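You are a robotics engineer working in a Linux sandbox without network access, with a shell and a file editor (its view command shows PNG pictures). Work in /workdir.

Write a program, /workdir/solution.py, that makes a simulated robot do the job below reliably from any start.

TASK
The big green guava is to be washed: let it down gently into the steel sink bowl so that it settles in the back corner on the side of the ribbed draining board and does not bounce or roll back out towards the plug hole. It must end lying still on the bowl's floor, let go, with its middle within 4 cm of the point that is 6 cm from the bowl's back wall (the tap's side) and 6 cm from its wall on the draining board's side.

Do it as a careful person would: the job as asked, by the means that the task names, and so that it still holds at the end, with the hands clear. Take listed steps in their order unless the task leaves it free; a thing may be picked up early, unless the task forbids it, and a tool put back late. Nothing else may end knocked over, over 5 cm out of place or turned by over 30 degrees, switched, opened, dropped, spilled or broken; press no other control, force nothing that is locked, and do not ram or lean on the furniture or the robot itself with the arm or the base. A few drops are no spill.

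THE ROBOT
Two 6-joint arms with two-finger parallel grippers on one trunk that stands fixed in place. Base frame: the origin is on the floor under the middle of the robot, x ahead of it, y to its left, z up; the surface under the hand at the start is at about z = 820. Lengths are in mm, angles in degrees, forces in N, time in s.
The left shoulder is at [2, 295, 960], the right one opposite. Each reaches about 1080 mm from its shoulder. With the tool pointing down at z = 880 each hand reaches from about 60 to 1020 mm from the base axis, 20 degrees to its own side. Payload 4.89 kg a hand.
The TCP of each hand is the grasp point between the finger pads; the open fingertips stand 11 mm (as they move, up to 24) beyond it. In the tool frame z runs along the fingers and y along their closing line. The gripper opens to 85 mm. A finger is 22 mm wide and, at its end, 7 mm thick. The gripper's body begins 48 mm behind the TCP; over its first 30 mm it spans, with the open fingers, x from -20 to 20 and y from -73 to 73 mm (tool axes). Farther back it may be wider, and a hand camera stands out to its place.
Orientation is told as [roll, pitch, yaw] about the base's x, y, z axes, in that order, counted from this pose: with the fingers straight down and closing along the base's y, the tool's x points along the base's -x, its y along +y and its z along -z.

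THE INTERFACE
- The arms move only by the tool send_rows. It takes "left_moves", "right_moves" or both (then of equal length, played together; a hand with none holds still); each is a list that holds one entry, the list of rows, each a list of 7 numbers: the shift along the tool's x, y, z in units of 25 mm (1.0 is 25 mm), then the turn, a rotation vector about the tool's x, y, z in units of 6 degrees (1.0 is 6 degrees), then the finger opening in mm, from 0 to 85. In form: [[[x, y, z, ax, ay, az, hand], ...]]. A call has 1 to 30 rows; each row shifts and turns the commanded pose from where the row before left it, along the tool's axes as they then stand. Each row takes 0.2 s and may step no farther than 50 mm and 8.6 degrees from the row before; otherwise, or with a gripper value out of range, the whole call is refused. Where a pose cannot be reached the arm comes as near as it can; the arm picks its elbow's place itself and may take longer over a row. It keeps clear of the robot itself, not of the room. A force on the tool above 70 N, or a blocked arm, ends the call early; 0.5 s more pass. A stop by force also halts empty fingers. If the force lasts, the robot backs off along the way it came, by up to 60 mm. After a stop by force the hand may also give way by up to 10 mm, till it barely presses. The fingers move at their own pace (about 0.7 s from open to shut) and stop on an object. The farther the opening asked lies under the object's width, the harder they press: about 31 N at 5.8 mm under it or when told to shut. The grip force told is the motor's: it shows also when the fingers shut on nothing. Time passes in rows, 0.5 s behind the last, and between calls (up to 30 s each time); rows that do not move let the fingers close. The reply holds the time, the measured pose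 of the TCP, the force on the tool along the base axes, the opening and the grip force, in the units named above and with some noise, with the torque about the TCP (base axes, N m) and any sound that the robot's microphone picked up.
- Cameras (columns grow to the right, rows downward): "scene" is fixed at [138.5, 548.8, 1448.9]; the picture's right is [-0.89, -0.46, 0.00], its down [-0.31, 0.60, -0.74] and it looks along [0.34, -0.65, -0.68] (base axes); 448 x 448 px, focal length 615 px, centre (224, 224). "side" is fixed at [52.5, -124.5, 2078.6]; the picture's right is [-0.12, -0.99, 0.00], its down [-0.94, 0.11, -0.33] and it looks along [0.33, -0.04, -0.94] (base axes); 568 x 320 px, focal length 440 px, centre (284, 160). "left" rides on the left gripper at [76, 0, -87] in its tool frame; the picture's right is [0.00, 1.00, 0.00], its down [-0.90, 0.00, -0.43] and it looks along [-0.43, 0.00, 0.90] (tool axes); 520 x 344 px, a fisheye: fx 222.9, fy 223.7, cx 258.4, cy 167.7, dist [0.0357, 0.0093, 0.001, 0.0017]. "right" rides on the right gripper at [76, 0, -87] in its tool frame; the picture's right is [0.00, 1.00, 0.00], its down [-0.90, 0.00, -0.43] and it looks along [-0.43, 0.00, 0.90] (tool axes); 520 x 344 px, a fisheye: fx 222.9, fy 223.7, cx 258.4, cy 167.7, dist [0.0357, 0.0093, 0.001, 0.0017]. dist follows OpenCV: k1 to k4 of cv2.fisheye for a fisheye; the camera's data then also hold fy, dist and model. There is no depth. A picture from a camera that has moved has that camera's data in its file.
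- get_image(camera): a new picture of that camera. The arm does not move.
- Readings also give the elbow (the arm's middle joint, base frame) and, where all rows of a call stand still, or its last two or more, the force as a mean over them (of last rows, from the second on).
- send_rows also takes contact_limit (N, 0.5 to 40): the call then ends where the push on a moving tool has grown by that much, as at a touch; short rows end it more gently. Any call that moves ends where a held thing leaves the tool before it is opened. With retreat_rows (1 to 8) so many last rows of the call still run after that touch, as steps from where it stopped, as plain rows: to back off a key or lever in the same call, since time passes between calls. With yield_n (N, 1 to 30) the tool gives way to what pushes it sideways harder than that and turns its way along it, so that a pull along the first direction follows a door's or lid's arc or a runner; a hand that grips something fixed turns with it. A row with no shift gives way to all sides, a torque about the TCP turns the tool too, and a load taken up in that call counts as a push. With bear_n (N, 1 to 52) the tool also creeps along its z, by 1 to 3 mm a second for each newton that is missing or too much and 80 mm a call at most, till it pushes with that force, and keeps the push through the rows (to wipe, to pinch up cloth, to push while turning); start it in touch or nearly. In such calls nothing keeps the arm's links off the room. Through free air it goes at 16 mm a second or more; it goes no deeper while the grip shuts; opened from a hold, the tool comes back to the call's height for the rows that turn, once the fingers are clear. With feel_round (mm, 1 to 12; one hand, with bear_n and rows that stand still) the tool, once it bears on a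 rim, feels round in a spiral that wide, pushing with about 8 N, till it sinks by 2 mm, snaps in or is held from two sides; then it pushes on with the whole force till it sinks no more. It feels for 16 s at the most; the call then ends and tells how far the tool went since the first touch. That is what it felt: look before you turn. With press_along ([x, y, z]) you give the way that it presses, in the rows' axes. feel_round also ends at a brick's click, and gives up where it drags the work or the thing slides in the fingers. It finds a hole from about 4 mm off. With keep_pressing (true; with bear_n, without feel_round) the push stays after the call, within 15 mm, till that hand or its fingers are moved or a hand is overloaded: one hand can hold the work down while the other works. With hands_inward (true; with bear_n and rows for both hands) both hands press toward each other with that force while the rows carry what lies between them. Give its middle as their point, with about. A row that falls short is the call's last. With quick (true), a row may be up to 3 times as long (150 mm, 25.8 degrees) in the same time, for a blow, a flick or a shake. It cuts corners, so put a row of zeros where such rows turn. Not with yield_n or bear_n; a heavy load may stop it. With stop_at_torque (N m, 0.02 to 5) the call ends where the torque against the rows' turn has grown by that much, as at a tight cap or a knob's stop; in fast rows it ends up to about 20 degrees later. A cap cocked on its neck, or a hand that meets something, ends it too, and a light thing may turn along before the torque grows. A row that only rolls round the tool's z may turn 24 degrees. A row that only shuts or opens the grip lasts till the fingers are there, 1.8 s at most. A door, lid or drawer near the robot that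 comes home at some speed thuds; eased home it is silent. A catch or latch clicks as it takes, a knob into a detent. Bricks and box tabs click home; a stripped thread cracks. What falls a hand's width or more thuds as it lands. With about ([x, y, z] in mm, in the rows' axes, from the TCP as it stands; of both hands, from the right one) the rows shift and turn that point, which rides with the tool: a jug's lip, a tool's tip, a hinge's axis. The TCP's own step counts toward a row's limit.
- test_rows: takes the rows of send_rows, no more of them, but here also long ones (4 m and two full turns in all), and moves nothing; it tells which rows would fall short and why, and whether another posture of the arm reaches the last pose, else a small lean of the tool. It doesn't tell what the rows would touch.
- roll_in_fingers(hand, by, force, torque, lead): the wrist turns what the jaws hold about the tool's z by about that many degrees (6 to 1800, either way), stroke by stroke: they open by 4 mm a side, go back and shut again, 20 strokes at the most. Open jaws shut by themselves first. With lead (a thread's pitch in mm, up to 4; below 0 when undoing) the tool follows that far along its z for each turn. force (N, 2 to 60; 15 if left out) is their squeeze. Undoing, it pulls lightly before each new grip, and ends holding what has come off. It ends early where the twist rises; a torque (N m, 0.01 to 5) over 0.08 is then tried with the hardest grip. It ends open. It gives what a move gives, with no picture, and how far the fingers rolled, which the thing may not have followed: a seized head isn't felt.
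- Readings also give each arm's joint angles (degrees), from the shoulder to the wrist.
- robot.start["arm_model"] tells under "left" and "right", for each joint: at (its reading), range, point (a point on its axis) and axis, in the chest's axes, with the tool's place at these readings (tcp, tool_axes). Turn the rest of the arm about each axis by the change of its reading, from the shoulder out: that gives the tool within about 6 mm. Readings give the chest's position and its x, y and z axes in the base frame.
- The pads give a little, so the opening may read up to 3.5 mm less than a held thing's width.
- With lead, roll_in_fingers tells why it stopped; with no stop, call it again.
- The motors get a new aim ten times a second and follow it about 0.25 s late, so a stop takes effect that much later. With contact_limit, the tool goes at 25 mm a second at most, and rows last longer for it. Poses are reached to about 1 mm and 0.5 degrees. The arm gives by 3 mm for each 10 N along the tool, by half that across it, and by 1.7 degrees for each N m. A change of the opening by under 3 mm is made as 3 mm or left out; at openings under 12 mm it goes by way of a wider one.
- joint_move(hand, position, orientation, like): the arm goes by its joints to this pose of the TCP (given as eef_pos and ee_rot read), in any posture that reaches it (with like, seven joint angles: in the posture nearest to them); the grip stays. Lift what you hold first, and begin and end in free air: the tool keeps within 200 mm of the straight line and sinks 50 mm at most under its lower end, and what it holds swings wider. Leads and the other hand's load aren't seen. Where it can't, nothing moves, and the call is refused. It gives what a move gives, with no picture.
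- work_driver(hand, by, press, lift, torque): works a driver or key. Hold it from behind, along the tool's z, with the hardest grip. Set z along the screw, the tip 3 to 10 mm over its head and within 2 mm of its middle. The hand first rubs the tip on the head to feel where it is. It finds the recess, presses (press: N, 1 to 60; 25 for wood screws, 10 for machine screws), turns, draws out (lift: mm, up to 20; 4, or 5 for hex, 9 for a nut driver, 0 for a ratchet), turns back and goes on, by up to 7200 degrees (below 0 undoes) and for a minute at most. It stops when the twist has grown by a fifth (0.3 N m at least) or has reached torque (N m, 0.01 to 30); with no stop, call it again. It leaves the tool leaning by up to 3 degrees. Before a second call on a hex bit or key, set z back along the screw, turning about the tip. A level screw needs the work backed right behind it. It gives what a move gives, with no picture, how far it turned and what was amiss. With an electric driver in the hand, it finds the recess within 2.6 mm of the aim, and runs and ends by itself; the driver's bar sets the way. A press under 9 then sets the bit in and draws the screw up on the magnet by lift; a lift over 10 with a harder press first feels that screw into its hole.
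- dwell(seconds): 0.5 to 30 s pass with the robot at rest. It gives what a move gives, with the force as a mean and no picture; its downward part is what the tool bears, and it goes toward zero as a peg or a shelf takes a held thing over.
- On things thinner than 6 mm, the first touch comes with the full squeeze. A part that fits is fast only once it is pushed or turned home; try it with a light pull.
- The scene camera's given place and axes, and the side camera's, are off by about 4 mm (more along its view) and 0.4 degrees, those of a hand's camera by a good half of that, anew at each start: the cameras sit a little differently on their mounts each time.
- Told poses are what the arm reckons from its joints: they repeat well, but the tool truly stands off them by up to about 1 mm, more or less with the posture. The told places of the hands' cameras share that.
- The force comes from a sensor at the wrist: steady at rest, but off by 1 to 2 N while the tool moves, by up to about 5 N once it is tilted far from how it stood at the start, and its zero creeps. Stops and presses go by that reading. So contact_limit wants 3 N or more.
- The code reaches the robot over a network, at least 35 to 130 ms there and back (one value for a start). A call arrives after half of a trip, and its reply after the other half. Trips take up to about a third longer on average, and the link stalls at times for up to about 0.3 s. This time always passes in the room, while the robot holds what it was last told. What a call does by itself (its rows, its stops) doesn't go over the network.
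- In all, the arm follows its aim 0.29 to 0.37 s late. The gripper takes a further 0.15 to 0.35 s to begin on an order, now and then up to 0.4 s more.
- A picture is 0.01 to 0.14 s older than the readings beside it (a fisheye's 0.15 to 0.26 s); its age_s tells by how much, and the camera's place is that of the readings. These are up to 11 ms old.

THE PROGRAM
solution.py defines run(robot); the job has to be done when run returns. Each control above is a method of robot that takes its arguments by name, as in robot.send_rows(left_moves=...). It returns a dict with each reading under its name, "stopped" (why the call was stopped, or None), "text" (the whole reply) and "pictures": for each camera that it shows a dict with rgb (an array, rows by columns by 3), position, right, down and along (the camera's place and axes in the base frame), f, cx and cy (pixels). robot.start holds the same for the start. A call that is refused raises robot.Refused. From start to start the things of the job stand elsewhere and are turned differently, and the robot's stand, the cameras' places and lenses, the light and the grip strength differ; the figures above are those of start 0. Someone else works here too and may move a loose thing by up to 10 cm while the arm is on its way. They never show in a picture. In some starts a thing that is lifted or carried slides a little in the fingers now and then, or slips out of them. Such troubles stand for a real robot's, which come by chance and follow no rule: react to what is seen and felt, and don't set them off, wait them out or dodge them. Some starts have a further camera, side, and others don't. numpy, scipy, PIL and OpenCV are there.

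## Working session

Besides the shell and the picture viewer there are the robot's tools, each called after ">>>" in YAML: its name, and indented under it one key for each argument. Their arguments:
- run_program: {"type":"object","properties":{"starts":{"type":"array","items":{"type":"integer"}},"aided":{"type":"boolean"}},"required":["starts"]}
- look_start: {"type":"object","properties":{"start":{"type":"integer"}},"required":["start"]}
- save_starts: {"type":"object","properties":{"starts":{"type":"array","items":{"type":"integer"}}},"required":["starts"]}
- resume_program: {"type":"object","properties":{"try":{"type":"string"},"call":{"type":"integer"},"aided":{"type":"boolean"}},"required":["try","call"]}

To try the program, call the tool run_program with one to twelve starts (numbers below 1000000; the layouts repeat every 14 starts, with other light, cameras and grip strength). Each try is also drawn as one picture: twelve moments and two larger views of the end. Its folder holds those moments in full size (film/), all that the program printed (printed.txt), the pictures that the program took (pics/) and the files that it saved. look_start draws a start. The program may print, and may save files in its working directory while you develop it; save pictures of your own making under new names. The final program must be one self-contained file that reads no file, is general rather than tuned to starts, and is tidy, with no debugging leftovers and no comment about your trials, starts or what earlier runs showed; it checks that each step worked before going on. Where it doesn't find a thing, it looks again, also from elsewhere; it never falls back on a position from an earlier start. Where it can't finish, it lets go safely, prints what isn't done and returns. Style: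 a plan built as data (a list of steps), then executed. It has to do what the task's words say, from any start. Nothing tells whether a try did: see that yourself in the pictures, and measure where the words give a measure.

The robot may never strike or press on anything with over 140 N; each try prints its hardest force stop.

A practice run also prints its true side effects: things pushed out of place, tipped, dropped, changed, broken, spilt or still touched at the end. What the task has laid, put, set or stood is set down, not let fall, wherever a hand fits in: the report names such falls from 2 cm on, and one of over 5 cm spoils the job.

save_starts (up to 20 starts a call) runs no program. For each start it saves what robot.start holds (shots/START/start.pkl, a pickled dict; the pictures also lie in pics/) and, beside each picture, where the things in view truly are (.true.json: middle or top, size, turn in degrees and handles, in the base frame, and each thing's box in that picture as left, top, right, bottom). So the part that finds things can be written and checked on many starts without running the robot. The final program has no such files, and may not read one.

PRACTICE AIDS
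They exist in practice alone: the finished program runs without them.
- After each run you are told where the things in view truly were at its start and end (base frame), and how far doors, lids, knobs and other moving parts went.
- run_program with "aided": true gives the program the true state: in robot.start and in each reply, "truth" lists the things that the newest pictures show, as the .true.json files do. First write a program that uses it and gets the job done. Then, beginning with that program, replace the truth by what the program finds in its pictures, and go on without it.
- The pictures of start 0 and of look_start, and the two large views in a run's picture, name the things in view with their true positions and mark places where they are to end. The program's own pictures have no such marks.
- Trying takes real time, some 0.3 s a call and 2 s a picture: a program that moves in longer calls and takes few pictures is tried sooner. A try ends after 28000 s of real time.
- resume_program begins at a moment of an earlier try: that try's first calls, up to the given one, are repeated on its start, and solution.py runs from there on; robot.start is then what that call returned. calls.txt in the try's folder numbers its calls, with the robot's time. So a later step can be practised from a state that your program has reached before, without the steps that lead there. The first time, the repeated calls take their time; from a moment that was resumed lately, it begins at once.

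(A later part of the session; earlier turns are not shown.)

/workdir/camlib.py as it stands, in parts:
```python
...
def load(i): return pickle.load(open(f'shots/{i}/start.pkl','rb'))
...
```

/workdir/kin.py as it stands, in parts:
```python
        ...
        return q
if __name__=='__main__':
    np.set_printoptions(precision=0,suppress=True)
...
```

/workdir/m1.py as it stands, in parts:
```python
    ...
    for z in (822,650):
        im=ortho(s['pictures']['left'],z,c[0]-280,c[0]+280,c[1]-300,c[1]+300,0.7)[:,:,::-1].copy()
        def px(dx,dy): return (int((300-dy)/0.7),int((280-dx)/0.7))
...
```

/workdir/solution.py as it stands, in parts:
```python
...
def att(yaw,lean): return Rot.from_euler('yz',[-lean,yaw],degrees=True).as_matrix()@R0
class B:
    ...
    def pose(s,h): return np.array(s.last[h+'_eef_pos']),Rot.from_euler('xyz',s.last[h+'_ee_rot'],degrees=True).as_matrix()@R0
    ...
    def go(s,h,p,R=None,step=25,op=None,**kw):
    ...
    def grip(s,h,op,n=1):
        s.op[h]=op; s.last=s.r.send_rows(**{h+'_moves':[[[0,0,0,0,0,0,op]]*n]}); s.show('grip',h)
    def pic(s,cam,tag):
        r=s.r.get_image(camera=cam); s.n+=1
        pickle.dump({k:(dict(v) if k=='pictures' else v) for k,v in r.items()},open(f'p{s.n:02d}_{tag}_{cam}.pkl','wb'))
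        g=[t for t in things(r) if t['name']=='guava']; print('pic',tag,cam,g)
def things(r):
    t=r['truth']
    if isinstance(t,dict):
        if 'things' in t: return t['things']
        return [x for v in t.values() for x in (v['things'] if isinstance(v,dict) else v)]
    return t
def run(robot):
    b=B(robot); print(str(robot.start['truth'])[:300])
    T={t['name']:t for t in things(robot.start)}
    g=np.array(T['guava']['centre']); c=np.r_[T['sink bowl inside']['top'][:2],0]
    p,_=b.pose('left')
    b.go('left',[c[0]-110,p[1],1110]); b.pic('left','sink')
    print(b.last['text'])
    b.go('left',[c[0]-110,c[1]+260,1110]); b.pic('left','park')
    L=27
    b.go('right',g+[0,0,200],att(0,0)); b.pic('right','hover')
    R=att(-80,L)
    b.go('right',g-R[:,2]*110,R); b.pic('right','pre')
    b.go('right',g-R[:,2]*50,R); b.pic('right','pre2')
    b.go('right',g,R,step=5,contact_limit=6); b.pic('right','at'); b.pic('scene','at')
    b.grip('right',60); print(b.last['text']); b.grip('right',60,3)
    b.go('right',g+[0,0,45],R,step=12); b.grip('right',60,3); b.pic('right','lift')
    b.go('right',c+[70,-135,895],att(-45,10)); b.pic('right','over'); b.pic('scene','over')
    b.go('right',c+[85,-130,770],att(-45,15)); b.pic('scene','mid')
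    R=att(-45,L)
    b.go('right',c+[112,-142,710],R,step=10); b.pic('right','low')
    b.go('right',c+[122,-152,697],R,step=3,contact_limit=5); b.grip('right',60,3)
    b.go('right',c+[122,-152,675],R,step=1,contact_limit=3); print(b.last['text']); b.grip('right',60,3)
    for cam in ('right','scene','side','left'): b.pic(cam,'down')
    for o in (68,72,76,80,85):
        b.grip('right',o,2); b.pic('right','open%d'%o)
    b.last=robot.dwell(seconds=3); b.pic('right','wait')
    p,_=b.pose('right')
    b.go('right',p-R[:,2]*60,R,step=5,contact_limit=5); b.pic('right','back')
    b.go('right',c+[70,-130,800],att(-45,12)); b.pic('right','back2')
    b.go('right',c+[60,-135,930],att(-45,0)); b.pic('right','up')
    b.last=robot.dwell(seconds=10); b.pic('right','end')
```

>>> run_program:
  starts: [2]
  aided: true

```text
start 2: the program ran to its end; ended at 65 s after 53 calls; force stops 0; side effects: none; picture: runs/002_start2/film.png
truly, at the start (base frame, mm): guava middle [467.0, -288.0, 853.0], turned -88.0 degrees; sink bowl inside top [510.0, 21.0, 650.0], turned -90.0 degrees; tap spout middle [667.0, 21.0, 1092.0], turned to 0.0 degrees (shut 0.0, open 60.0); dish soap dispenser head middle [587.0, -770.0, 983.0], slid to -0.0 (shut 0.0, open 18.0); rice bowl middle [470.0, -420.0, 845.0], turned 90.0 degrees; dish soap dispenser middle [600.0, -770.0, 885.0], turned -90.0 degrees; rice bowl middle [470.0, -770.0, 847.0], turned 90.0 degrees; tomato middle [346.0, -409.0, 843.0], turned 90.0 degrees; plate middle [665.0, -450.0, 830.0], turned 90.0 degrees; tap lever middle [745.0, -39.0, 892.0], turned to 0.0 degrees (shut 0.0, open 40.0); soup bowl middle [770.0, -780.0, 851.0], turned 90.0 degrees; plug middle [739.0, 195.0, 836.0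], turned -90.0 degrees; emergency lamp plug middle [833.0, -840.0, 1020.0], turned -90.0 degrees
truly, at the end (base frame, mm): guava middle [636.0, -133.0, 685.0], turned -38.0 degrees; sink bowl inside top [510.0, 21.0, 650.0], turned -90.0 degrees; tap lever middle [745.0, -39.0, 892.0], turned to 0.0 degrees (shut 0.0, open 40.0); tap spout middle [667.0, 21.0, 1092.0], turned to 0.0 degrees (shut 0.0, open 60.0); sponge middle [320.0, 350.0, 836.0]; rice bowl middle [470.0, -420.0, 845.0], turned 90.0 degrees; dish rack middle [622.0, 428.0, 883.0], turned -180.0 degrees; plate middle [665.0, -450.0, 830.0], turned 90.0 degrees; plug middle [739.0, 195.0, 836.0], turned -90.0 degrees; tomato middle [346.0, -409.0, 843.0], turned 90.0 degrees; chilli drawer middle [771.0, 437.0, 1099.0], slid to 0.0 (shut 0.0, open 91.0)
truly, parts that move: tap spout turns from 0 (shut) to 60 (open) degrees: 0 at the start, 0 to 0 on the way, 0 at the end; dish soap dispenser head slides from 0 (shut) to 18 (open) mm: -0 at the start, -0 to -0 on the way, -0 at the end; tap lever turns from 0 (shut) to 40 (open) degrees: 0 at the start, 0 to 0 on the way, 0 at the end; chilli drawer slides from 0 (shut) to 91 (open) mm: 0 at the start, 0 to 0 on the way, 0 at the end; nutmeg drawer slides from 0 (shut) to 91 (open) mm: 0 at the start, 0 to 0 on the way, 0 at the end
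668.0, 738.0]}]
pic down left [{'name': 'guava', 'centre': [634.0, -130.0, 703.0], 'size': [79.0, 72.0, 69.0], 'yaw': -51.0, 'tilt': 1, 'foot_top_z': [668.0, 738.0]}]
grip t 38.9 [632.7, -129.9, 705.1] [0.5, -27.1, -45.1] F [-1.4, 1.0, 0.6] w 69.3 4.1 None []
pic open68 right [{'name': 'guava', 'centre': [636.0, -133.0, 685.0], 'size': [79.0, 72.0, 69.0], 'yaw': -38.0, 'tilt': 0, 'foot_top_z': [650.0, 719.0]}]
grip t 40.0 [632.7, -129.9, 705.0] [0.5, -27.1, -45.1] F [-1.4, 0.2, -0.6] w 71.9 0.1 None []
pic open72 right [{'name': 'guava', 'centre': [636.0, -133.0, 685.0], 'size': [79.0, 72.0, 69.0], 'yaw': -38.0, 'tilt': 0, 'foot_top_z': [650.0, 719.0]}]
grip t 41.5 [633.7, -129.7, 705.0] [0.5, -27.1, -45.1] F [-1.3, 0.3, -0.5] w 75.9 0.0 None []
pic open76 right [{'name': 'guava', 'centre': [636.0, -133.0, 685.0], 'size': [79.0, 72.0, 69.0], 'yaw': -38.0, 'tilt': 0, 'foot_top_z': [650.0, 719.0]}]
grip t 42.9 [633.7, -129.7, 705.0] [0.5, -27.1, -45.1] F [-1.3, 0.7, -0.4] w 79.9 0.0 None []
pic open80 right [{'name': 'guava', 'centre': [636.0, -133.0, 685.0], 'size': [79.0, 72.0, 69.0], 'yaw': -38.0, 'tilt': 0, 'foot_top_z': [650.0, 719.0]}]
grip t 44.4 [633.7, -129.7, 705.1] [0.5, -27.1, -45.1] F [-0.9, 0.7, -0.6] w 84.8 0.1 None []
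pic open85 right [{'name': 'guava', 'centre': [636.0, -133.0, 685.0], 'size': [79.0, 72.0, 69.0], 'yaw': -38.0, 'tilt': 0, 'foot_top_z': [650.0, 719.0]}]
pic wait right [{'name': 'guava', 'centre': [636.0, -133.0, 685.0], 'size': [79.0, 72.0, 69.0], 'yaw': -38.0, 'tilt': 0, 'foot_top_z': [650.0, 719.0]}]
go [ 614. -110.  759.] t 51.1 [614.0, -110.7, 758.2] [0.1, -26.9, -44.9] F [-1.0, 0.5, -0.9] w 84.8 0.0 None []
pic back right [{'name': 'guava', 'centre': [636.0, -133.0, 685.0], 'size': [79.0, 72.0, 69.0], 'yaw': -38.0, 'tilt': 0, 'foot_top_z': [650.0, 719.0]}]
go [ 580. -109.  800.] t 52.5 [579.3, -109.2, 800.6] [-0.2, -11.8, -45.1] F [-0.2, 0.4, -0.1] w 84.8 0.0 None []
pic back2 right [{'name': 'guava', 'centre': [636.0, -133.0, 685.0], 'size': [79.0, 72.0, 69.0], 'yaw': -38.0, 'tilt': 0, 'foot_top_z': [650.0, 719.0]}]
go [ 570. -114.  930.] t 54.4 [570.3, -112.7, 929.4] [-0.3, -0.4, -45.0] F [0.2, -0.1, 0.0] w 84.8 0.1 None []
pic up right [{'name': 'guava', 'centre': [636.0, -133.0, 685.0], 'size': [79.0, 72.0, 69.0], 'yaw': -38.0, 'tilt': 0, 'foot_top_z': [650.0, 719.0]}]
pic end right [{'name': 'guava', 'centre': [636.0, -133.0, 685.0], 'size': [79.0, 72.0, 69.0], 'yaw': -38.0, 'tilt': 0, 'foot_top_z': [650.0, 719.0]}]
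```

```bash
cd /workdir; ls runs/002_start2 runs/002_start2/film; sed -e "s/'name': 'guava', //; s/'size': \[79.0, 72.0, 69.0\], //" runs/002_start2/printed.txt | cut -c1-200 | head -90
```

```text
runs/002_start2:
calls.txt
film
film.png
p01_sink_left.pkl
p02_park_left.pkl
p03_hover_right.pkl
p04_pre_right.pkl
p05_pre2_right.pkl
p06_at_right.pkl
p07_at_scene.pkl
p08_lift_right.pkl
p09_over_right.pkl
p10_over_scene.pkl
p11_mid_scene.pkl
p12_low_right.pkl
p13_down_right.pkl
p14_down_scene.pkl
p15_down_side.pkl
p16_down_left.pkl
p17_open68_right.pkl
p18_open72_right.pkl
p19_open76_right.pkl
p20_open80_right.pkl
p21_open85_right.pkl
p22_wait_right.pkl
p23_back_right.pkl
p24_back2_right.pkl
p25_up_right.pkl
p26_end_right.pkl
pics
printed.txt
solution.py

runs/002_start2/film:
00_0s.png
01_8s.png
02_15s.png
03_20s.png
04_24s.png
05_26s.png
06_37s.png
07_37s.png
08_43s.png
09_48s.png
10_65s.png
11_65s.png
[{'centre': [467.0, -288.0, 853.0], 'yaw': -88.0, 'tilt': 0, 'foot_top_z': [818.0, 887.0]}, {'name': 'sink bowl inside', 'top': [510.0, 21.0, 650.0], 'size': [405.0, 346.0], 'yaw': -90.0}, {'name': 't
go [ 400.   25. 1110.] t 1.3 [399.8, 25.6, 1110.2] [0.0, 0.0, 0.0] F [0.4, -0.2, -0.3] w 85.1 0.1 None []
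pic sink left [{'centre': [467.0, -288.0, 853.0], 'yaw': -88.0, 'tilt': 0, 'foot_top_z': [818.0, 887.0]}]
time: 1.3
left_eef_pos: [399.8, 25.6, 1110.2]
left_ee_rot: [0.0, 0.0, 0.0]
left_ft_force: [0.4, -0.2, -0.3]
left_torque: [0.03, 0.05, 0.0]
left_grip_width: 85.1
left_gripper_force: 0.1
left_joint angles: [34.4, 1.7, 0.0, 93.1, 94.8, 90.0, 34.3]
left_elbow: [66.1, 407.1, 1384.9]
right_eef_pos: [489.2, -569.5, 1055.1]
right_ee_rot: [0.0, 0.0, 0.0]
right_ft_force: [-0.1, 0.3, 0.6]
right_torque: [-0.03, -0.02, -0.02]
right_grip_width: 85.1
right_gripper_force: 0.0
right_joint angles: [-36.4, -6.5, 0.0, 109.1, 102.6, 90.0, -36.4]
right_elbow: [25.0, -386.1, 1382.1]
left joints allow a turn about the tool's z of: [210.0, -140.0]
chest position: [0.1, 0.0, 960.0]
chest axes: [[1.0, 0.0, 0.0], [0.0, 1.0, 0.0], [0.0, 0.0, 1.0]]
go [ 400.  281. 1110.] t 4.4 [400.1, 280.6, 1110.0] [-0.1, 0.0, 0.0] F [0.0, -0.5, -0.2] w 85.1 0.0 None []
pic park left [{'centre': [467.0, -288.0, 853.0], 'yaw': -88.0, 'tilt': 0, 'foot_top_z': [818.0, 887.0]}]
go [ 467. -288. 1053.] t 7.5 [466.5, -288.7, 1052.2] [-0.2, 0.0, 0.0] F [-0.3, 0.5, 0.6] w 85.1 0.0 None []
pic hover right [{'centre': [467.0, -288.0, 853.0], 'yaw': -88.0, 'tilt': 0, 'foot_top_z': [818.0, 887.0]}]
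go [ 458. -239.  951.] t 11.1 [458.7, -238.9, 951.8] [0.1, -27.0, -80.1] F [-1.0, -0.1, -0.3] w 85.1 0.0 None []
pic pre right [{'centre': [467.0, -288.0, 853.0], 'yaw': -88.0, 'tilt': 0, 'foot_top_z': [818.0, 887.0]}]
go [ 463. -266.  898.] t 12.4 [463.1, -265.0, 897.4] [0.0, -26.9, -80.1] F [-1.2, 0.7, 0.6] w 85.1 0.1 None []
pic pre2 right [{'centre': [467.0, -288.0, 853.0], 'yaw': -88.0, 'tilt': 0, 'foot_top_z': [818.0, 887.0]}]
go [ 467. -288.  853.] t 15.3 [466.8, -288.9, 852.5] [0.0, -26.9, -80.0] F [-1.2, 0.1, 0.3] w 85.1 0.1 None []
pic at right [{'centre': [467.0, -288.0, 853.0], 'yaw': -88.0, 'tilt': 0, 'foot_top_z': [818.0, 887.0]}]
pic at scene [{'centre': [467.0, -288.0, 853.0], 'yaw': -88.0, 'tilt': 0, 'foot_top_z': [818.0, 887.0]}]
grip t 17.7 [466.9, -288.1, 854.1] [0.1, -26.9, -80.1] F [-2.6, -0.2, 4.0] w 67.7 27.2 None []
time: 17.7
left_eef_pos: [400.2, 280.5, 1110.1]
left_ee_rot: [-0.1, 0.0, 0.0]
left_ft_force: [0.3, -0.3, 0.0]
left_mean force: [0.11, -0.19, 0.14]
left_torque: [0.05, 0.05, -0.01]
left_grip_width: 85.1
left_gripper_force: 0.0
left_joint angles: [0.9, -20.6, 0.0, 111.4, 90.8, 89.9, 0.8]
left_elbow: [-89.8, 415.0, 1358.1]
right_eef_pos: [466.9, -288.1, 854.1]
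right_ee_rot: [0.1, -26.9, -80.1]
right_ft_force: [-2.6, -0.2, 4.0]
right_mean force: [-1.37, 0.38, 1.98]
right_torque: [-0.07, -0.25, 0.08]
right_grip_width: 67.7
right_gripper_force: 27.2
right_joint angles: [14.6, 11.7, 0.0, 128.8, 138.2, 116.8, 95.2]
right_elbow: [142.2, -391.8, 1376.1]
right joints allow a turn about the tool's z of: [80.0, -270.0]
chest position: [-0.0, 0.0, 960.0]
chest axes: [[1.0, 0.0, 0.0001], [0.0, 1.0, 0.0], [-0.0001, 0.0, 1.0]]
grip t 19.0 [466.7, -288.0, 854.0] [0.1, -26.9, -80.1] F [-2.9, 0.3, 3.7] w 68.0 25.1 None []
go [ 467. -288.  898.] t 20.5 [467.5, -289.2, 897.0] [0.1, -26.9, -80.1] F [-1.0, 0.5, -2.7] w 67.7 24.1 None []
grip t 21.8 [467.3, -289.2, 896.8] [0.1, -26.9, -80.1] F [-0.7, 0.5, -3.1] w 67.7 24.1 None []
pic lift right [{'centre': [467.0, -289.0, 895.0], 'yaw': -88.0, 'tilt': 0, 'foot_top_z': [861.0, 930.0]}]
go [ 580. -114.  895.] t 24.3 [579.1, -112.7, 894.3] [0.0, -10.0, -44.8] F [-0.5, -0.6, -1.5] w 67.7 24.8 None []
pic over right [{'centre': [579.0, -112.0, 893.0], 'yaw': -53.0, 'tilt': 17, 'foot_top_z': [847.0, 939.0]}]
pic over scene [{'centre': [579.0, -112.0, 893.0], 'yaw': -53.0, 'tilt': 17, 'foot_top_z': [847.0, 939.0]}]
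go [ 595. -109.  770.] t 26.3 [594.1, -108.8, 769.4] [-0.3, -14.9, -45.0] F [-1.6, 0.3, -1.6] w 67.7 23.3 None []
pic mid scene [{'centre': [594.0, -109.0, 768.0], 'yaw': -51.0, 'tilt': 12, 'foot_top_z': [725.0, 811.0]}]
go [ 622. -121.  710.] t 28.4 [622.8, -121.7, 710.7] [0.1, -27.1, -44.9] F [-0.8, 0.3, -2.1] w 67.7 23.3 None []
pic low right [{'centre': [623.0, -122.0, 709.0], 'yaw': -51.0, 'tilt': 1, 'foot_top_z': [674.0, 744.0]}]
go [ 632. -131.  697.] t 30.6 [631.6, -130.7, 696.8] [0.1, -27.1, -44.9] F [-0.3, 0.5, -1.8] w 67.7 23.3 None []
grip t 31.9 [631.5, -130.7, 697.0] [0.1, -27.1, -44.9] F [-0.5, 0.5, -1.7] w 67.7 23.1 None []
go [ 632. -131.  675.] t 35.7 [633.2, -129.8, 704.7] [0.4, -27.1, -45.0] F [-0.6, 0.7, -2.8] w 67.7 23.7 stopped in row 13 (right hand): the arm was blocked (forearm on something outside); the command
time: 35.7
left_eef_pos: [400.1, 280.3, 1110.1]
left_ee_rot: [-0.1, 0.0, 0.0]
left_ft_force: [-0.3, 0.0, 0.1]
left_torque: [0.02, -0.05, -0.01]
left_grip_width: 85.1
left_gripper_force: 0.0
left_joint angles: [0.9, -20.6, 0.0, 111.4, 90.8, 89.9, 0.9]
left_elbow: [-89.9, 414.9, 1358.0]
right_eef_pos: [633.2, -129.8, 704.7]
right_ee_rot: [0.4, -27.1, -45.0]
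right_ft_force: [-0.6, 0.7, -2.8]
right_torque: [-0.09, -0.11, -0.02]
right_grip_width: 67.7
right_gripper_force: 23.7
right_joint angles: [24.0, 47.8, 0.0, 103.6, 162.1, 115.0, 66.6]
right_elbow: [345.1, -285.0, 1245.8]
right joints allow a turn about the tool's z of: [100.0, -240.0]
the right forearm leant on something, up to 79 N
```

View /workdir/runs/002_start2/film.png

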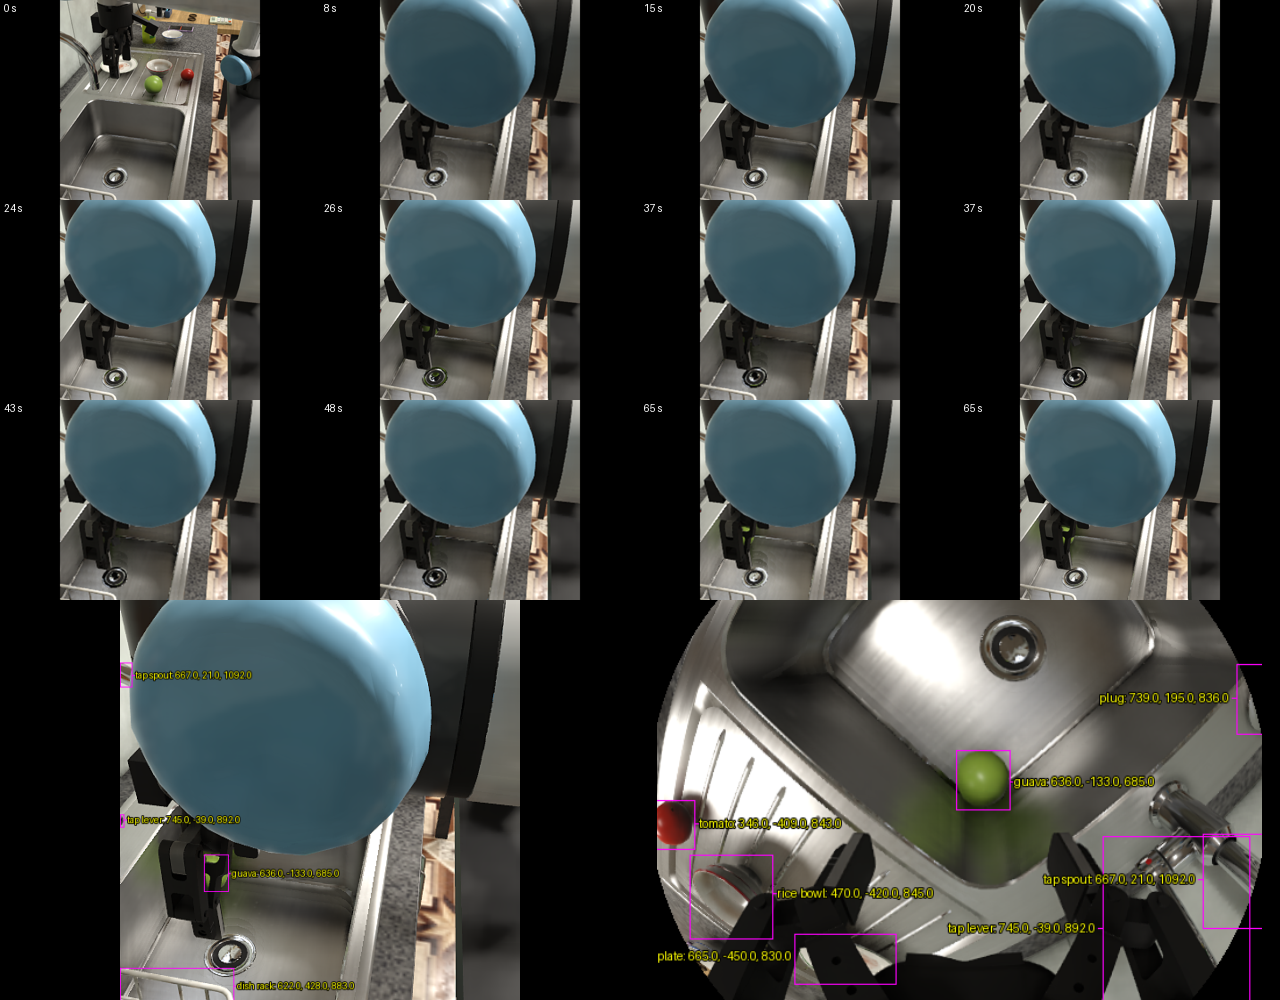

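```bash
cd /workdir; grep -a -A3 "blocked" runs/002_start2/printed.txt | cut -c1-700; cat > mont.py <<'E'
import sys,pickle,cv2,numpy as np
def mont(files,out,cols=3,sc=1.0):
    ims=[]
    for f in files:
        if f.endswith('.pkl'):
            r=pickle.load(open(f,'rb')); cam=f[:-4].split('_')[-1]; im=r['pictures'][cam]['rgb'][:,:,::-1].copy()
        else: im=cv2.imread(f)
        im=cv2.resize(im,None,fx=sc,fy=sc,interpolation=cv2.INTER_CUBIC)
        cv2.putText(im,f.split('/')[-1][:-4],(5,16),0,0.5,(0,255,255),1); ims.append(im)
    H=max(i.shape[0] for i in ims); W=max(i.shape[1] for i in ims)
    ims=[cv2.copyMakeBorder(i,0,H-i.shape[0],0,W-i.shape[1],0) for i in ims]
    while len(ims)%cols: ims.append(ims[0]*0)
    cv2.imwrite(out,np.vstack([np.hstack(ims[k:k+cols]) for k in range(0,len(ims),cols)]))
if __name__=='__main__': mont(sys.argv[4:],sys.argv[1],int(sys.argv[2]),float(sys.argv[3]))
E
R=runs/002_start2; python3 mont.py a.png 1 2.2 $R/p15* $R/p16*;  python3 mont.py b.png 3 1 $R/p03* $R/p04* $R/p05* $R/p06* $R/p08* $R/p09* $R/p13* $R/p21* $R/p23*
```

```text
go [ 632. -131.  675.] t 35.7 [633.2, -129.8, 704.7] [0.4, -27.1, -45.0] F [-0.6, 0.7, -2.8] w 67.7 23.7 stopped in row 13 (right hand): the arm was blocked (forearm on something outside); the commanded pose is now the measured one []
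time: 35.7
left_eef_pos: [400.1, 280.3, 1110.1]
left_ee_rot: [-0.1, 0.0, 0.0]
--
stopped in row 13 (right hand): the arm was blocked (forearm on something outside); the commanded pose is now the measured one
grip t 37.0 [633.5, -129.9, 704.6] [0.4, -27.1, -45.0] F [-0.7, 0.6, -2.8] w 67.7 23.1 None []
pic down right [{'name': 'guava', 'centre': [634.0, -130.0, 703.0], 'size': [79.0, 72.0, 69.0], 'yaw': -51.0, 'tilt': 1, 'foot_top_z': [668.0, 738.0]}]
pic down scene [{'name': 'guava', 'centre': [634.0, -130.0, 703.0], 'size': [79.0, 72.0, 69.0], 'yaw': -51.0, 'tilt': 1, 'foot_top_z': [668.0, 738.0]}]
```

View /workdir/a.png

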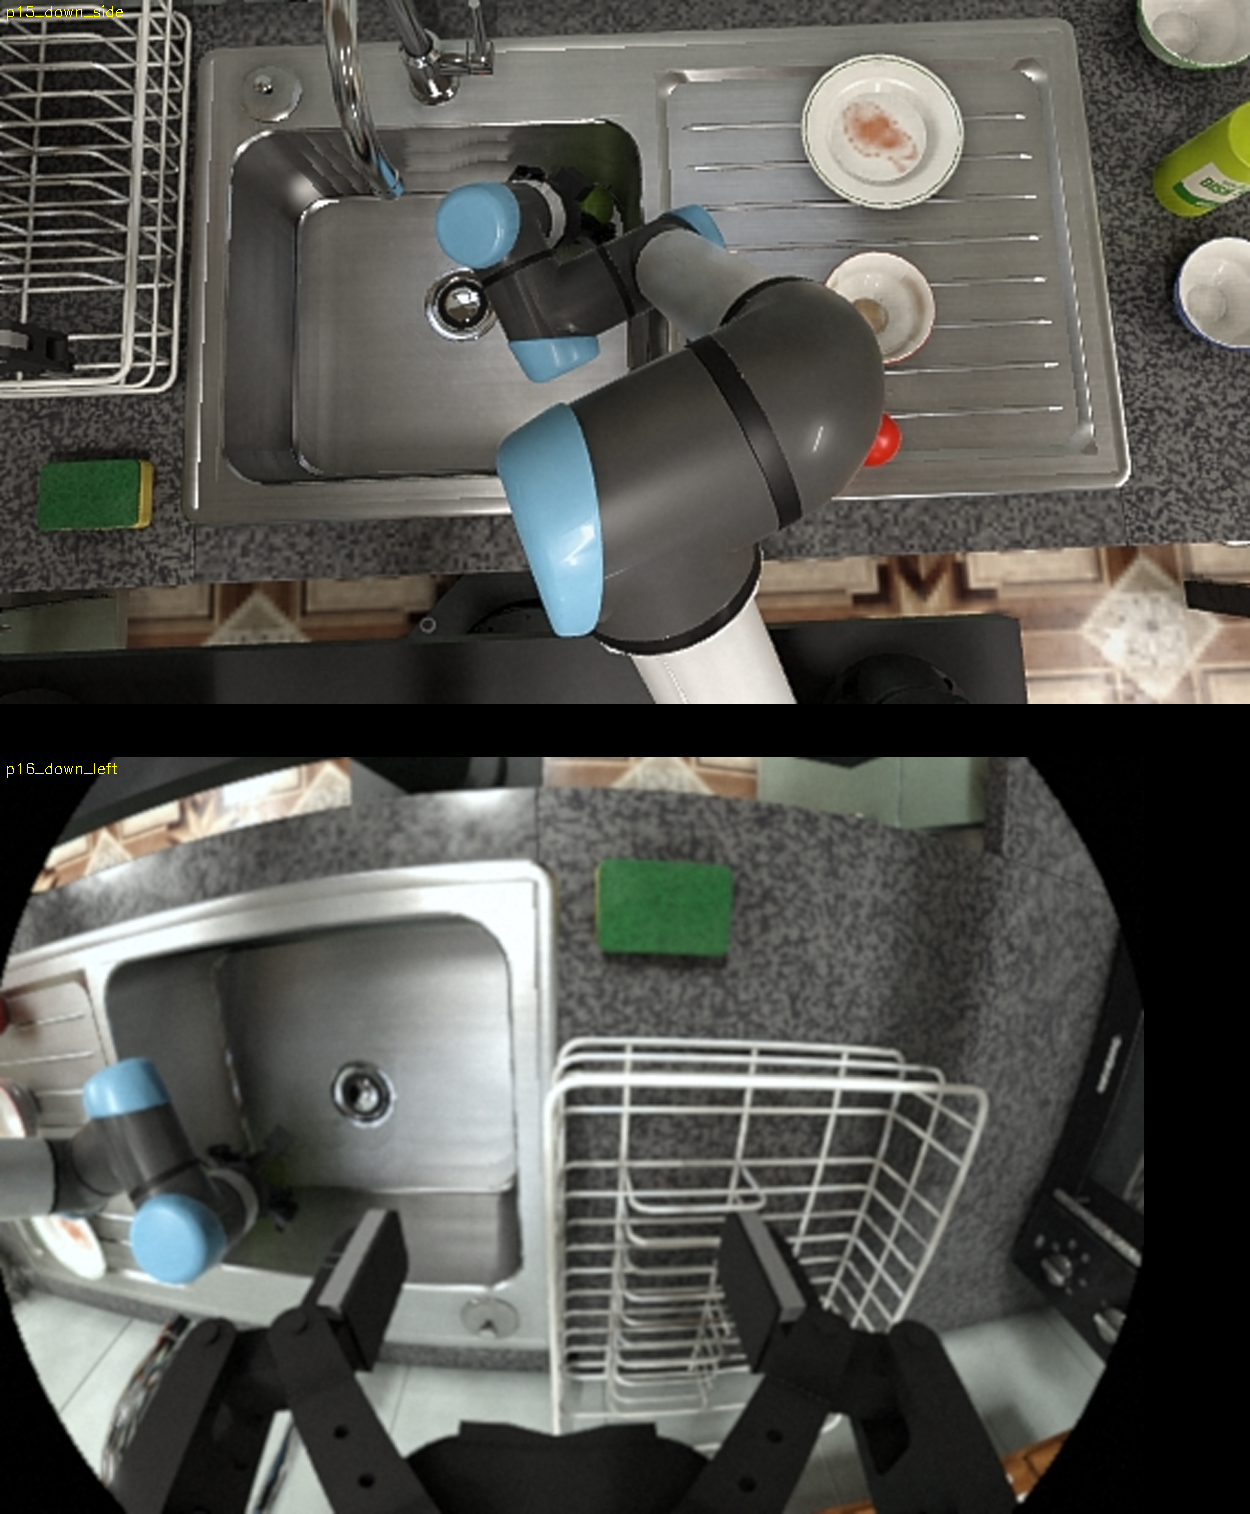

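View /workdir/b.png

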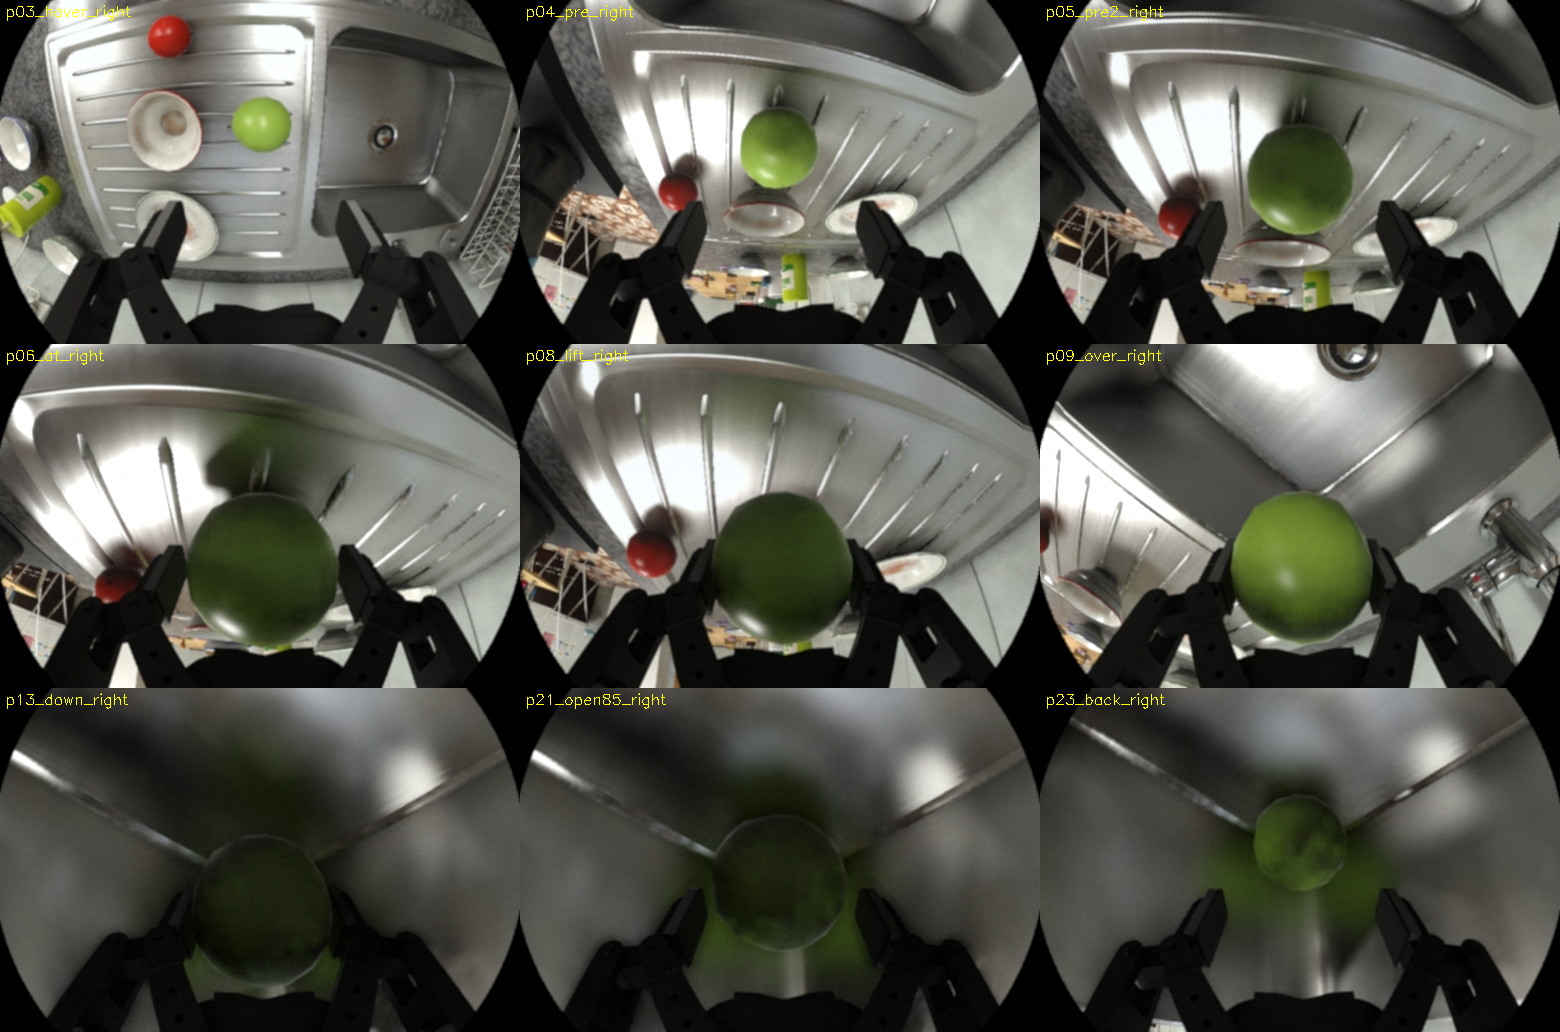

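```bash
cd /workdir; cp solution.py exp1.py; python3 - <<'E'
s=open('exp1.py').read()
head=s[:s.index('def run(robot)')]
open('exphead.py','w').write(head)
open('solution.py','w').write(head+'''
def run(robot):
    b=B(robot)
    T={t['name']:t for t in things(robot.start)}
    g=np.array(T['guava']['centre']); c=np.r_[T['sink bowl inside']['top'][:2],0]
    p,_=b.pose('left')
    b.go('left',[c[0]-130,p[1],1110])
    b.go('left',[c[0]-150,c[1]+330,1110]); b.pic('left','park')
    b.go('right',c+[60,-260,1050],att(0,0))
    b.go('right',c+[60,-125,930],att(-45,0)); b.pic('right','over')
    b.go('right',c+[70,-110,720],att(-45,5))
    def probe(tag,p0,R,d,op=85,far=45):
        b.go('right',c+p0,R,step=10,op=op); b.grip('right',op,2)
        b.go('right',c+p0+np.array(d)*far,R,step=1.5,contact_limit=3)
        p,_=b.pose('right'); print('PROBE',tag,op,np.round(p-c,1),b.last['right_ft_force'],b.last['right_torque'],b.last['stopped'],'leant' in b.last['text'])
        b.go('right',c+p0,R,step=10)
    for lean in (10,15,20):
        for op in (85,74):
            probe(lean,[105,-130,692],att(-45,lean),[1,0,0],op)
            probe(lean,[100,-135,692],att(-45,lean),[0,-1,0],op)
    b.go('right',c+[60,-100,700],att(-45,0),op=85)
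    probe('finger y',[60,-110,692],att(0,0),[0,-1,0])
    probe('back box x',[100,-100,692],att(0,0),[1,0,0],far=70)
    probe('camera x',[-50,-100,692],att(0,0),[-1,0,0],far=60)
    probe('floor',[60,-100,680],att(0,0),[0,0,-1],far=30)
    probe('floor',[100,-130,680],att(-45,0),[0,0,-1],far=30)
    b.go('right',c+[60,-125,930],att(-45,0))
''')
E
```

```text
(no output)
```

>>> run_program:
  starts: [4]
  aided: true

```text
start 4: the program ran to its end; ended at 152 s after 77 calls; force stops 0; side effects: none; picture: runs/003_start4/film.png
truly, at the start (base frame, mm): guava middle [374.0, -191.0, 853.0], turned -91.0 degrees; sink bowl inside top [510.0, 120.0, 650.0], turned -90.0 degrees; tap spout middle [667.0, 120.0, 1092.0], turned to 0.0 degrees (shut 0.0, open 60.0); plate middle [665.0, -350.0, 830.0], turned 90.0 degrees; dish soap dispenser head middle [587.0, -670.0, 983.0], slid to -0.0 (shut 0.0, open 18.0); rice bowl middle [470.0, -320.0, 845.0], turned 90.0 degrees; dish soap dispenser middle [600.0, -670.0, 885.0], turned -90.0 degrees; tap lever middle [745.0, 61.0, 892.0], turned to 0.0 degrees (shut 0.0, open 40.0); emergency lamp plug middle [833.0, -740.0, 1020.0], turned -90.0 degrees; soup bowl middle [770.0, -680.0, 851.0], turned 90.0 degrees; tomato middle [345.0, -309.0, 843.0], turned 90.0 degrees; rice bowl middle [470.0, -670.0, 847.0], turned 90.0 degrees; emergency lamp cord middle [819.0, -778.0, 1148.0]
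truly, at the end (base frame, mm): guava middle [374.0, -191.0, 853.0], turned -91.0 degrees; sink bowl inside top [510.0, 120.0, 650.0], turned -90.0 degrees; tap lever middle [745.0, 61.0, 892.0], turned to 0.0 degrees (shut 0.0, open 40.0); tap spout middle [667.0, 120.0, 1092.0], turned to 0.0 degrees (shut 0.0, open 60.0); sponge middle [320.0, 450.0, 836.0]; rice bowl middle [470.0, -320.0, 845.0], turned 90.0 degrees; plug middle [739.0, 295.0, 836.0], turned -90.0 degrees; dish rack middle [622.0, 528.0, 883.0], turned -180.0 degrees; plate middle [665.0, -350.0, 830.0], turned 90.0 degrees; tomato middle [345.0, -309.0, 843.0], turned 90.0 degrees
truly, parts that move: tap spout turns from 0 (shut) to 60 (open) degrees: 0 at the start, 0 to 0 on the way, 0 at the end; dish soap dispenser head slides from 0 (shut) to 18 (open) mm: -0 at the start, -0 to -0 on the way, -0 at the end; tap lever turns from 0 (shut) to 40 (open) degrees: 0 at the start, 0 to 0 on the way, 0 at the end; chilli drawer slides from 0 (shut) to 91 (open) mm: 0 at the start, 0 to 0 on the way, 0 at the end; left sink door turns from 0 (shut) to 100 (open) degrees: 0 at the start, 0 to 0 on the way, 0 at the end
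.2, 20.5, 692.1] [-0.4, -0.2, 0.0] F [-0.1, 0.6, 0.3] w 85.2 0.1 None []
grip t 125.0 [460.1, 20.5, 691.9] [-0.4, -0.2, 0.0] F [-0.3, 0.4, 0.4] w 85.2 0.1 None []
go [400.  20. 692.] t 130.9 [422.8, 20.3, 692.1] [0.0, 0.2, 0.0] F [0.1, -0.7, 0.4] w 85.2 0.0 stopped in row 27 (right hand): the force on the tool changed by as much as was asked; the commanded pose now lies on the row's line, as far along as the tool got []
PROBE camera x 85 [-87.2 -99.7 692.1] [0.1, -0.7, 0.4] [0.1, 0.01, 0.0] stopped in row 27 (right hand): the force on the tool changed by as much as was asked; the commanded pose now lies on the row's line, as far along as the tool got False
go [460.  20. 692.] t 132.4 [460.2, 19.7, 692.0] [0.0, 0.1, 0.0] F [-1.3, -0.2, 0.5] w 85.2 0.2 None []
go [570.  20. 680.] t 135.4 [570.7, 19.9, 680.0] [-0.2, -0.4, 0.0] F [-0.7, -0.5, 0.9] w 85.2 0.0 None []
grip t 136.4 [570.6, 20.0, 680.1] [-0.2, -0.5, 0.0] F [-0.7, -0.6, 0.9] w 85.2 0.1 None []
go [570.  20. 650.] t 140.2 [570.2, 20.2, 660.8] [0.1, -0.2, 0.0] F [-0.6, 0.0, 0.8] w 85.2 0.2 stopped in row 16 (right hand): the force on the tool changed by as much as was asked; the commanded pose now lies on the row's line, as far along as the tool got []
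PROBE floor 85 [ 60.2 -99.8 660.8] [-0.6, 0.0, 0.8] [-0.02, -0.11, 0.01] stopped in row 16 (right hand): the force on the tool changed by as much as was asked; the commanded pose now lies on the row's line, as far along as the tool got False
go [570.  20. 680.] t 141.2 [570.2, 20.1, 680.0] [-0.1, 0.3, 0.0] F [-0.2, -0.6, 0.5] w 85.2 0.1 None []
go [610. -10. 680.] t 143.4 [610.1, -10.6, 679.7] [0.1, 0.2, -45.3] F [-0.9, -0.2, 0.0] w 85.2 0.0 None []
grip t 144.5 [610.0, -10.5, 679.7] [0.1, 0.2, -45.2] F [-0.9, -0.2, 0.2] w 85.2 0.0 None []
go [610. -10. 650.] t 148.1 [610.6, -10.5, 660.9] [0.0, -0.3, -45.2] F [-0.2, -0.7, 1.2] w 85.2 0.0 stopped in row 15 (right hand): the force on the tool changed by as much as was asked; the commanded pose now lies on the row's line, as far along as the tool got []
PROBE floor 85 [ 100.6 -130.5  660.9] [-0.2, -0.7, 1.2] [0.08, -0.03, 0.02] stopped in row 15 (right hand): the force on the tool changed by as much as was asked; the commanded pose now lies on the row's line, as far along as the tool got False
go [610. -10. 680.] t 149.1 [608.9, -10.4, 679.4] [0.1, 0.2, -44.7] F [-1.2, 0.1, -0.4] w 85.2 0.0 None []
go [570.  -5. 930.] t 151.9 [570.7, -4.0, 930.8] [-0.2, 0.2, -45.2] F [-0.1, -0.9, -0.5] w 85.2 0.0 None []
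```

>>> save_starts:
  starts: [14,15,16,17,18,19,20,21,22,23,24,25,26,27,28,29,30,31,32,33]

```text
shots/14: start.pkl, pics/000_scene.true.json, pics/000_right.true.json, pics/000_left.true.json, pics/000_side.true.json
shots/15: start.pkl, pics/000_scene.true.json, pics/000_right.true.json, pics/000_left.true.json, pics/000_side.true.json
shots/16: start.pkl, pics/000_scene.true.json, pics/000_right.true.json, pics/000_left.true.json, pics/000_side.true.json
shots/17: start.pkl, pics/000_scene.true.json, pics/000_right.true.json, pics/000_left.true.json, pics/000_side.true.json
shots/18: start.pkl, pics/000_scene.true.json, pics/000_right.true.json, pics/000_left.true.json, pics/000_side.true.json
shots/19: start.pkl, pics/000_scene.true.json, pics/000_right.true.json, pics/000_left.true.json, pics/000_side.true.json
shots/20: start.pkl, pics/000_scene.true.json, pics/000_right.true.json, pics/000_left.true.json, pics/000_side.true.json
shots/21: start.pkl, pics/000_scene.true.json, pics/000_right.true.json, pics/000_left.true.json, pics/000_side.true.json
shots/22: start.pkl, pics/000_scene.true.json, pics/000_right.true.json, pics/000_left.true.json
shots/23: start.pkl, pics/000_scene.true.json, pics/000_right.true.json, pics/000_left.true.json, pics/000_side.true.json
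shots/24: start.pkl, pics/000_scene.true.json, pics/000_right.true.json, pics/000_left.true.json, pics/000_side.true.json
shots/25: start.pkl, pics/000_scene.true.json, pics/000_right.true.json, pics/000_left.true.json, pics/000_side.true.json
shots/26: start.pkl, pics/000_scene.true.json, pics/000_right.true.json, pics/000_left.true.json, pics/000_side.true.json
shots/27: start.pkl, pics/000_scene.true.json, pics/000_right.true.json, pics/000_left.true.json, pics/000_side.true.json
shots/28: start.pkl, pics/000_scene.true.json, pics/000_right.true.json, pics/000_left.true.json, pics/000_side.true.json
shots/29: start.pkl, pics/000_scene.true.json, pics/000_right.true.json, pics/000_left.true.json, pics/000_side.true.json
shots/30: start.pkl, pics/000_scene.true.json, pics/000_right.true.json, pics/000_left.true.json, pics/000_side.true.json
shots/31: start.pkl, pics/000_scene.true.json, pics/000_right.true.json, pics/000_left.true.json, pics/000_side.true.json
shots/32: start.pkl, pics/000_scene.true.json, pics/000_right.true.json, pics/000_left.true.json, pics/000_side.true.json
shots/33: start.pkl, pics/000_scene.true.json, pics/000_right.true.json, pics/000_left.true.json, pics/000_side.true.json
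```

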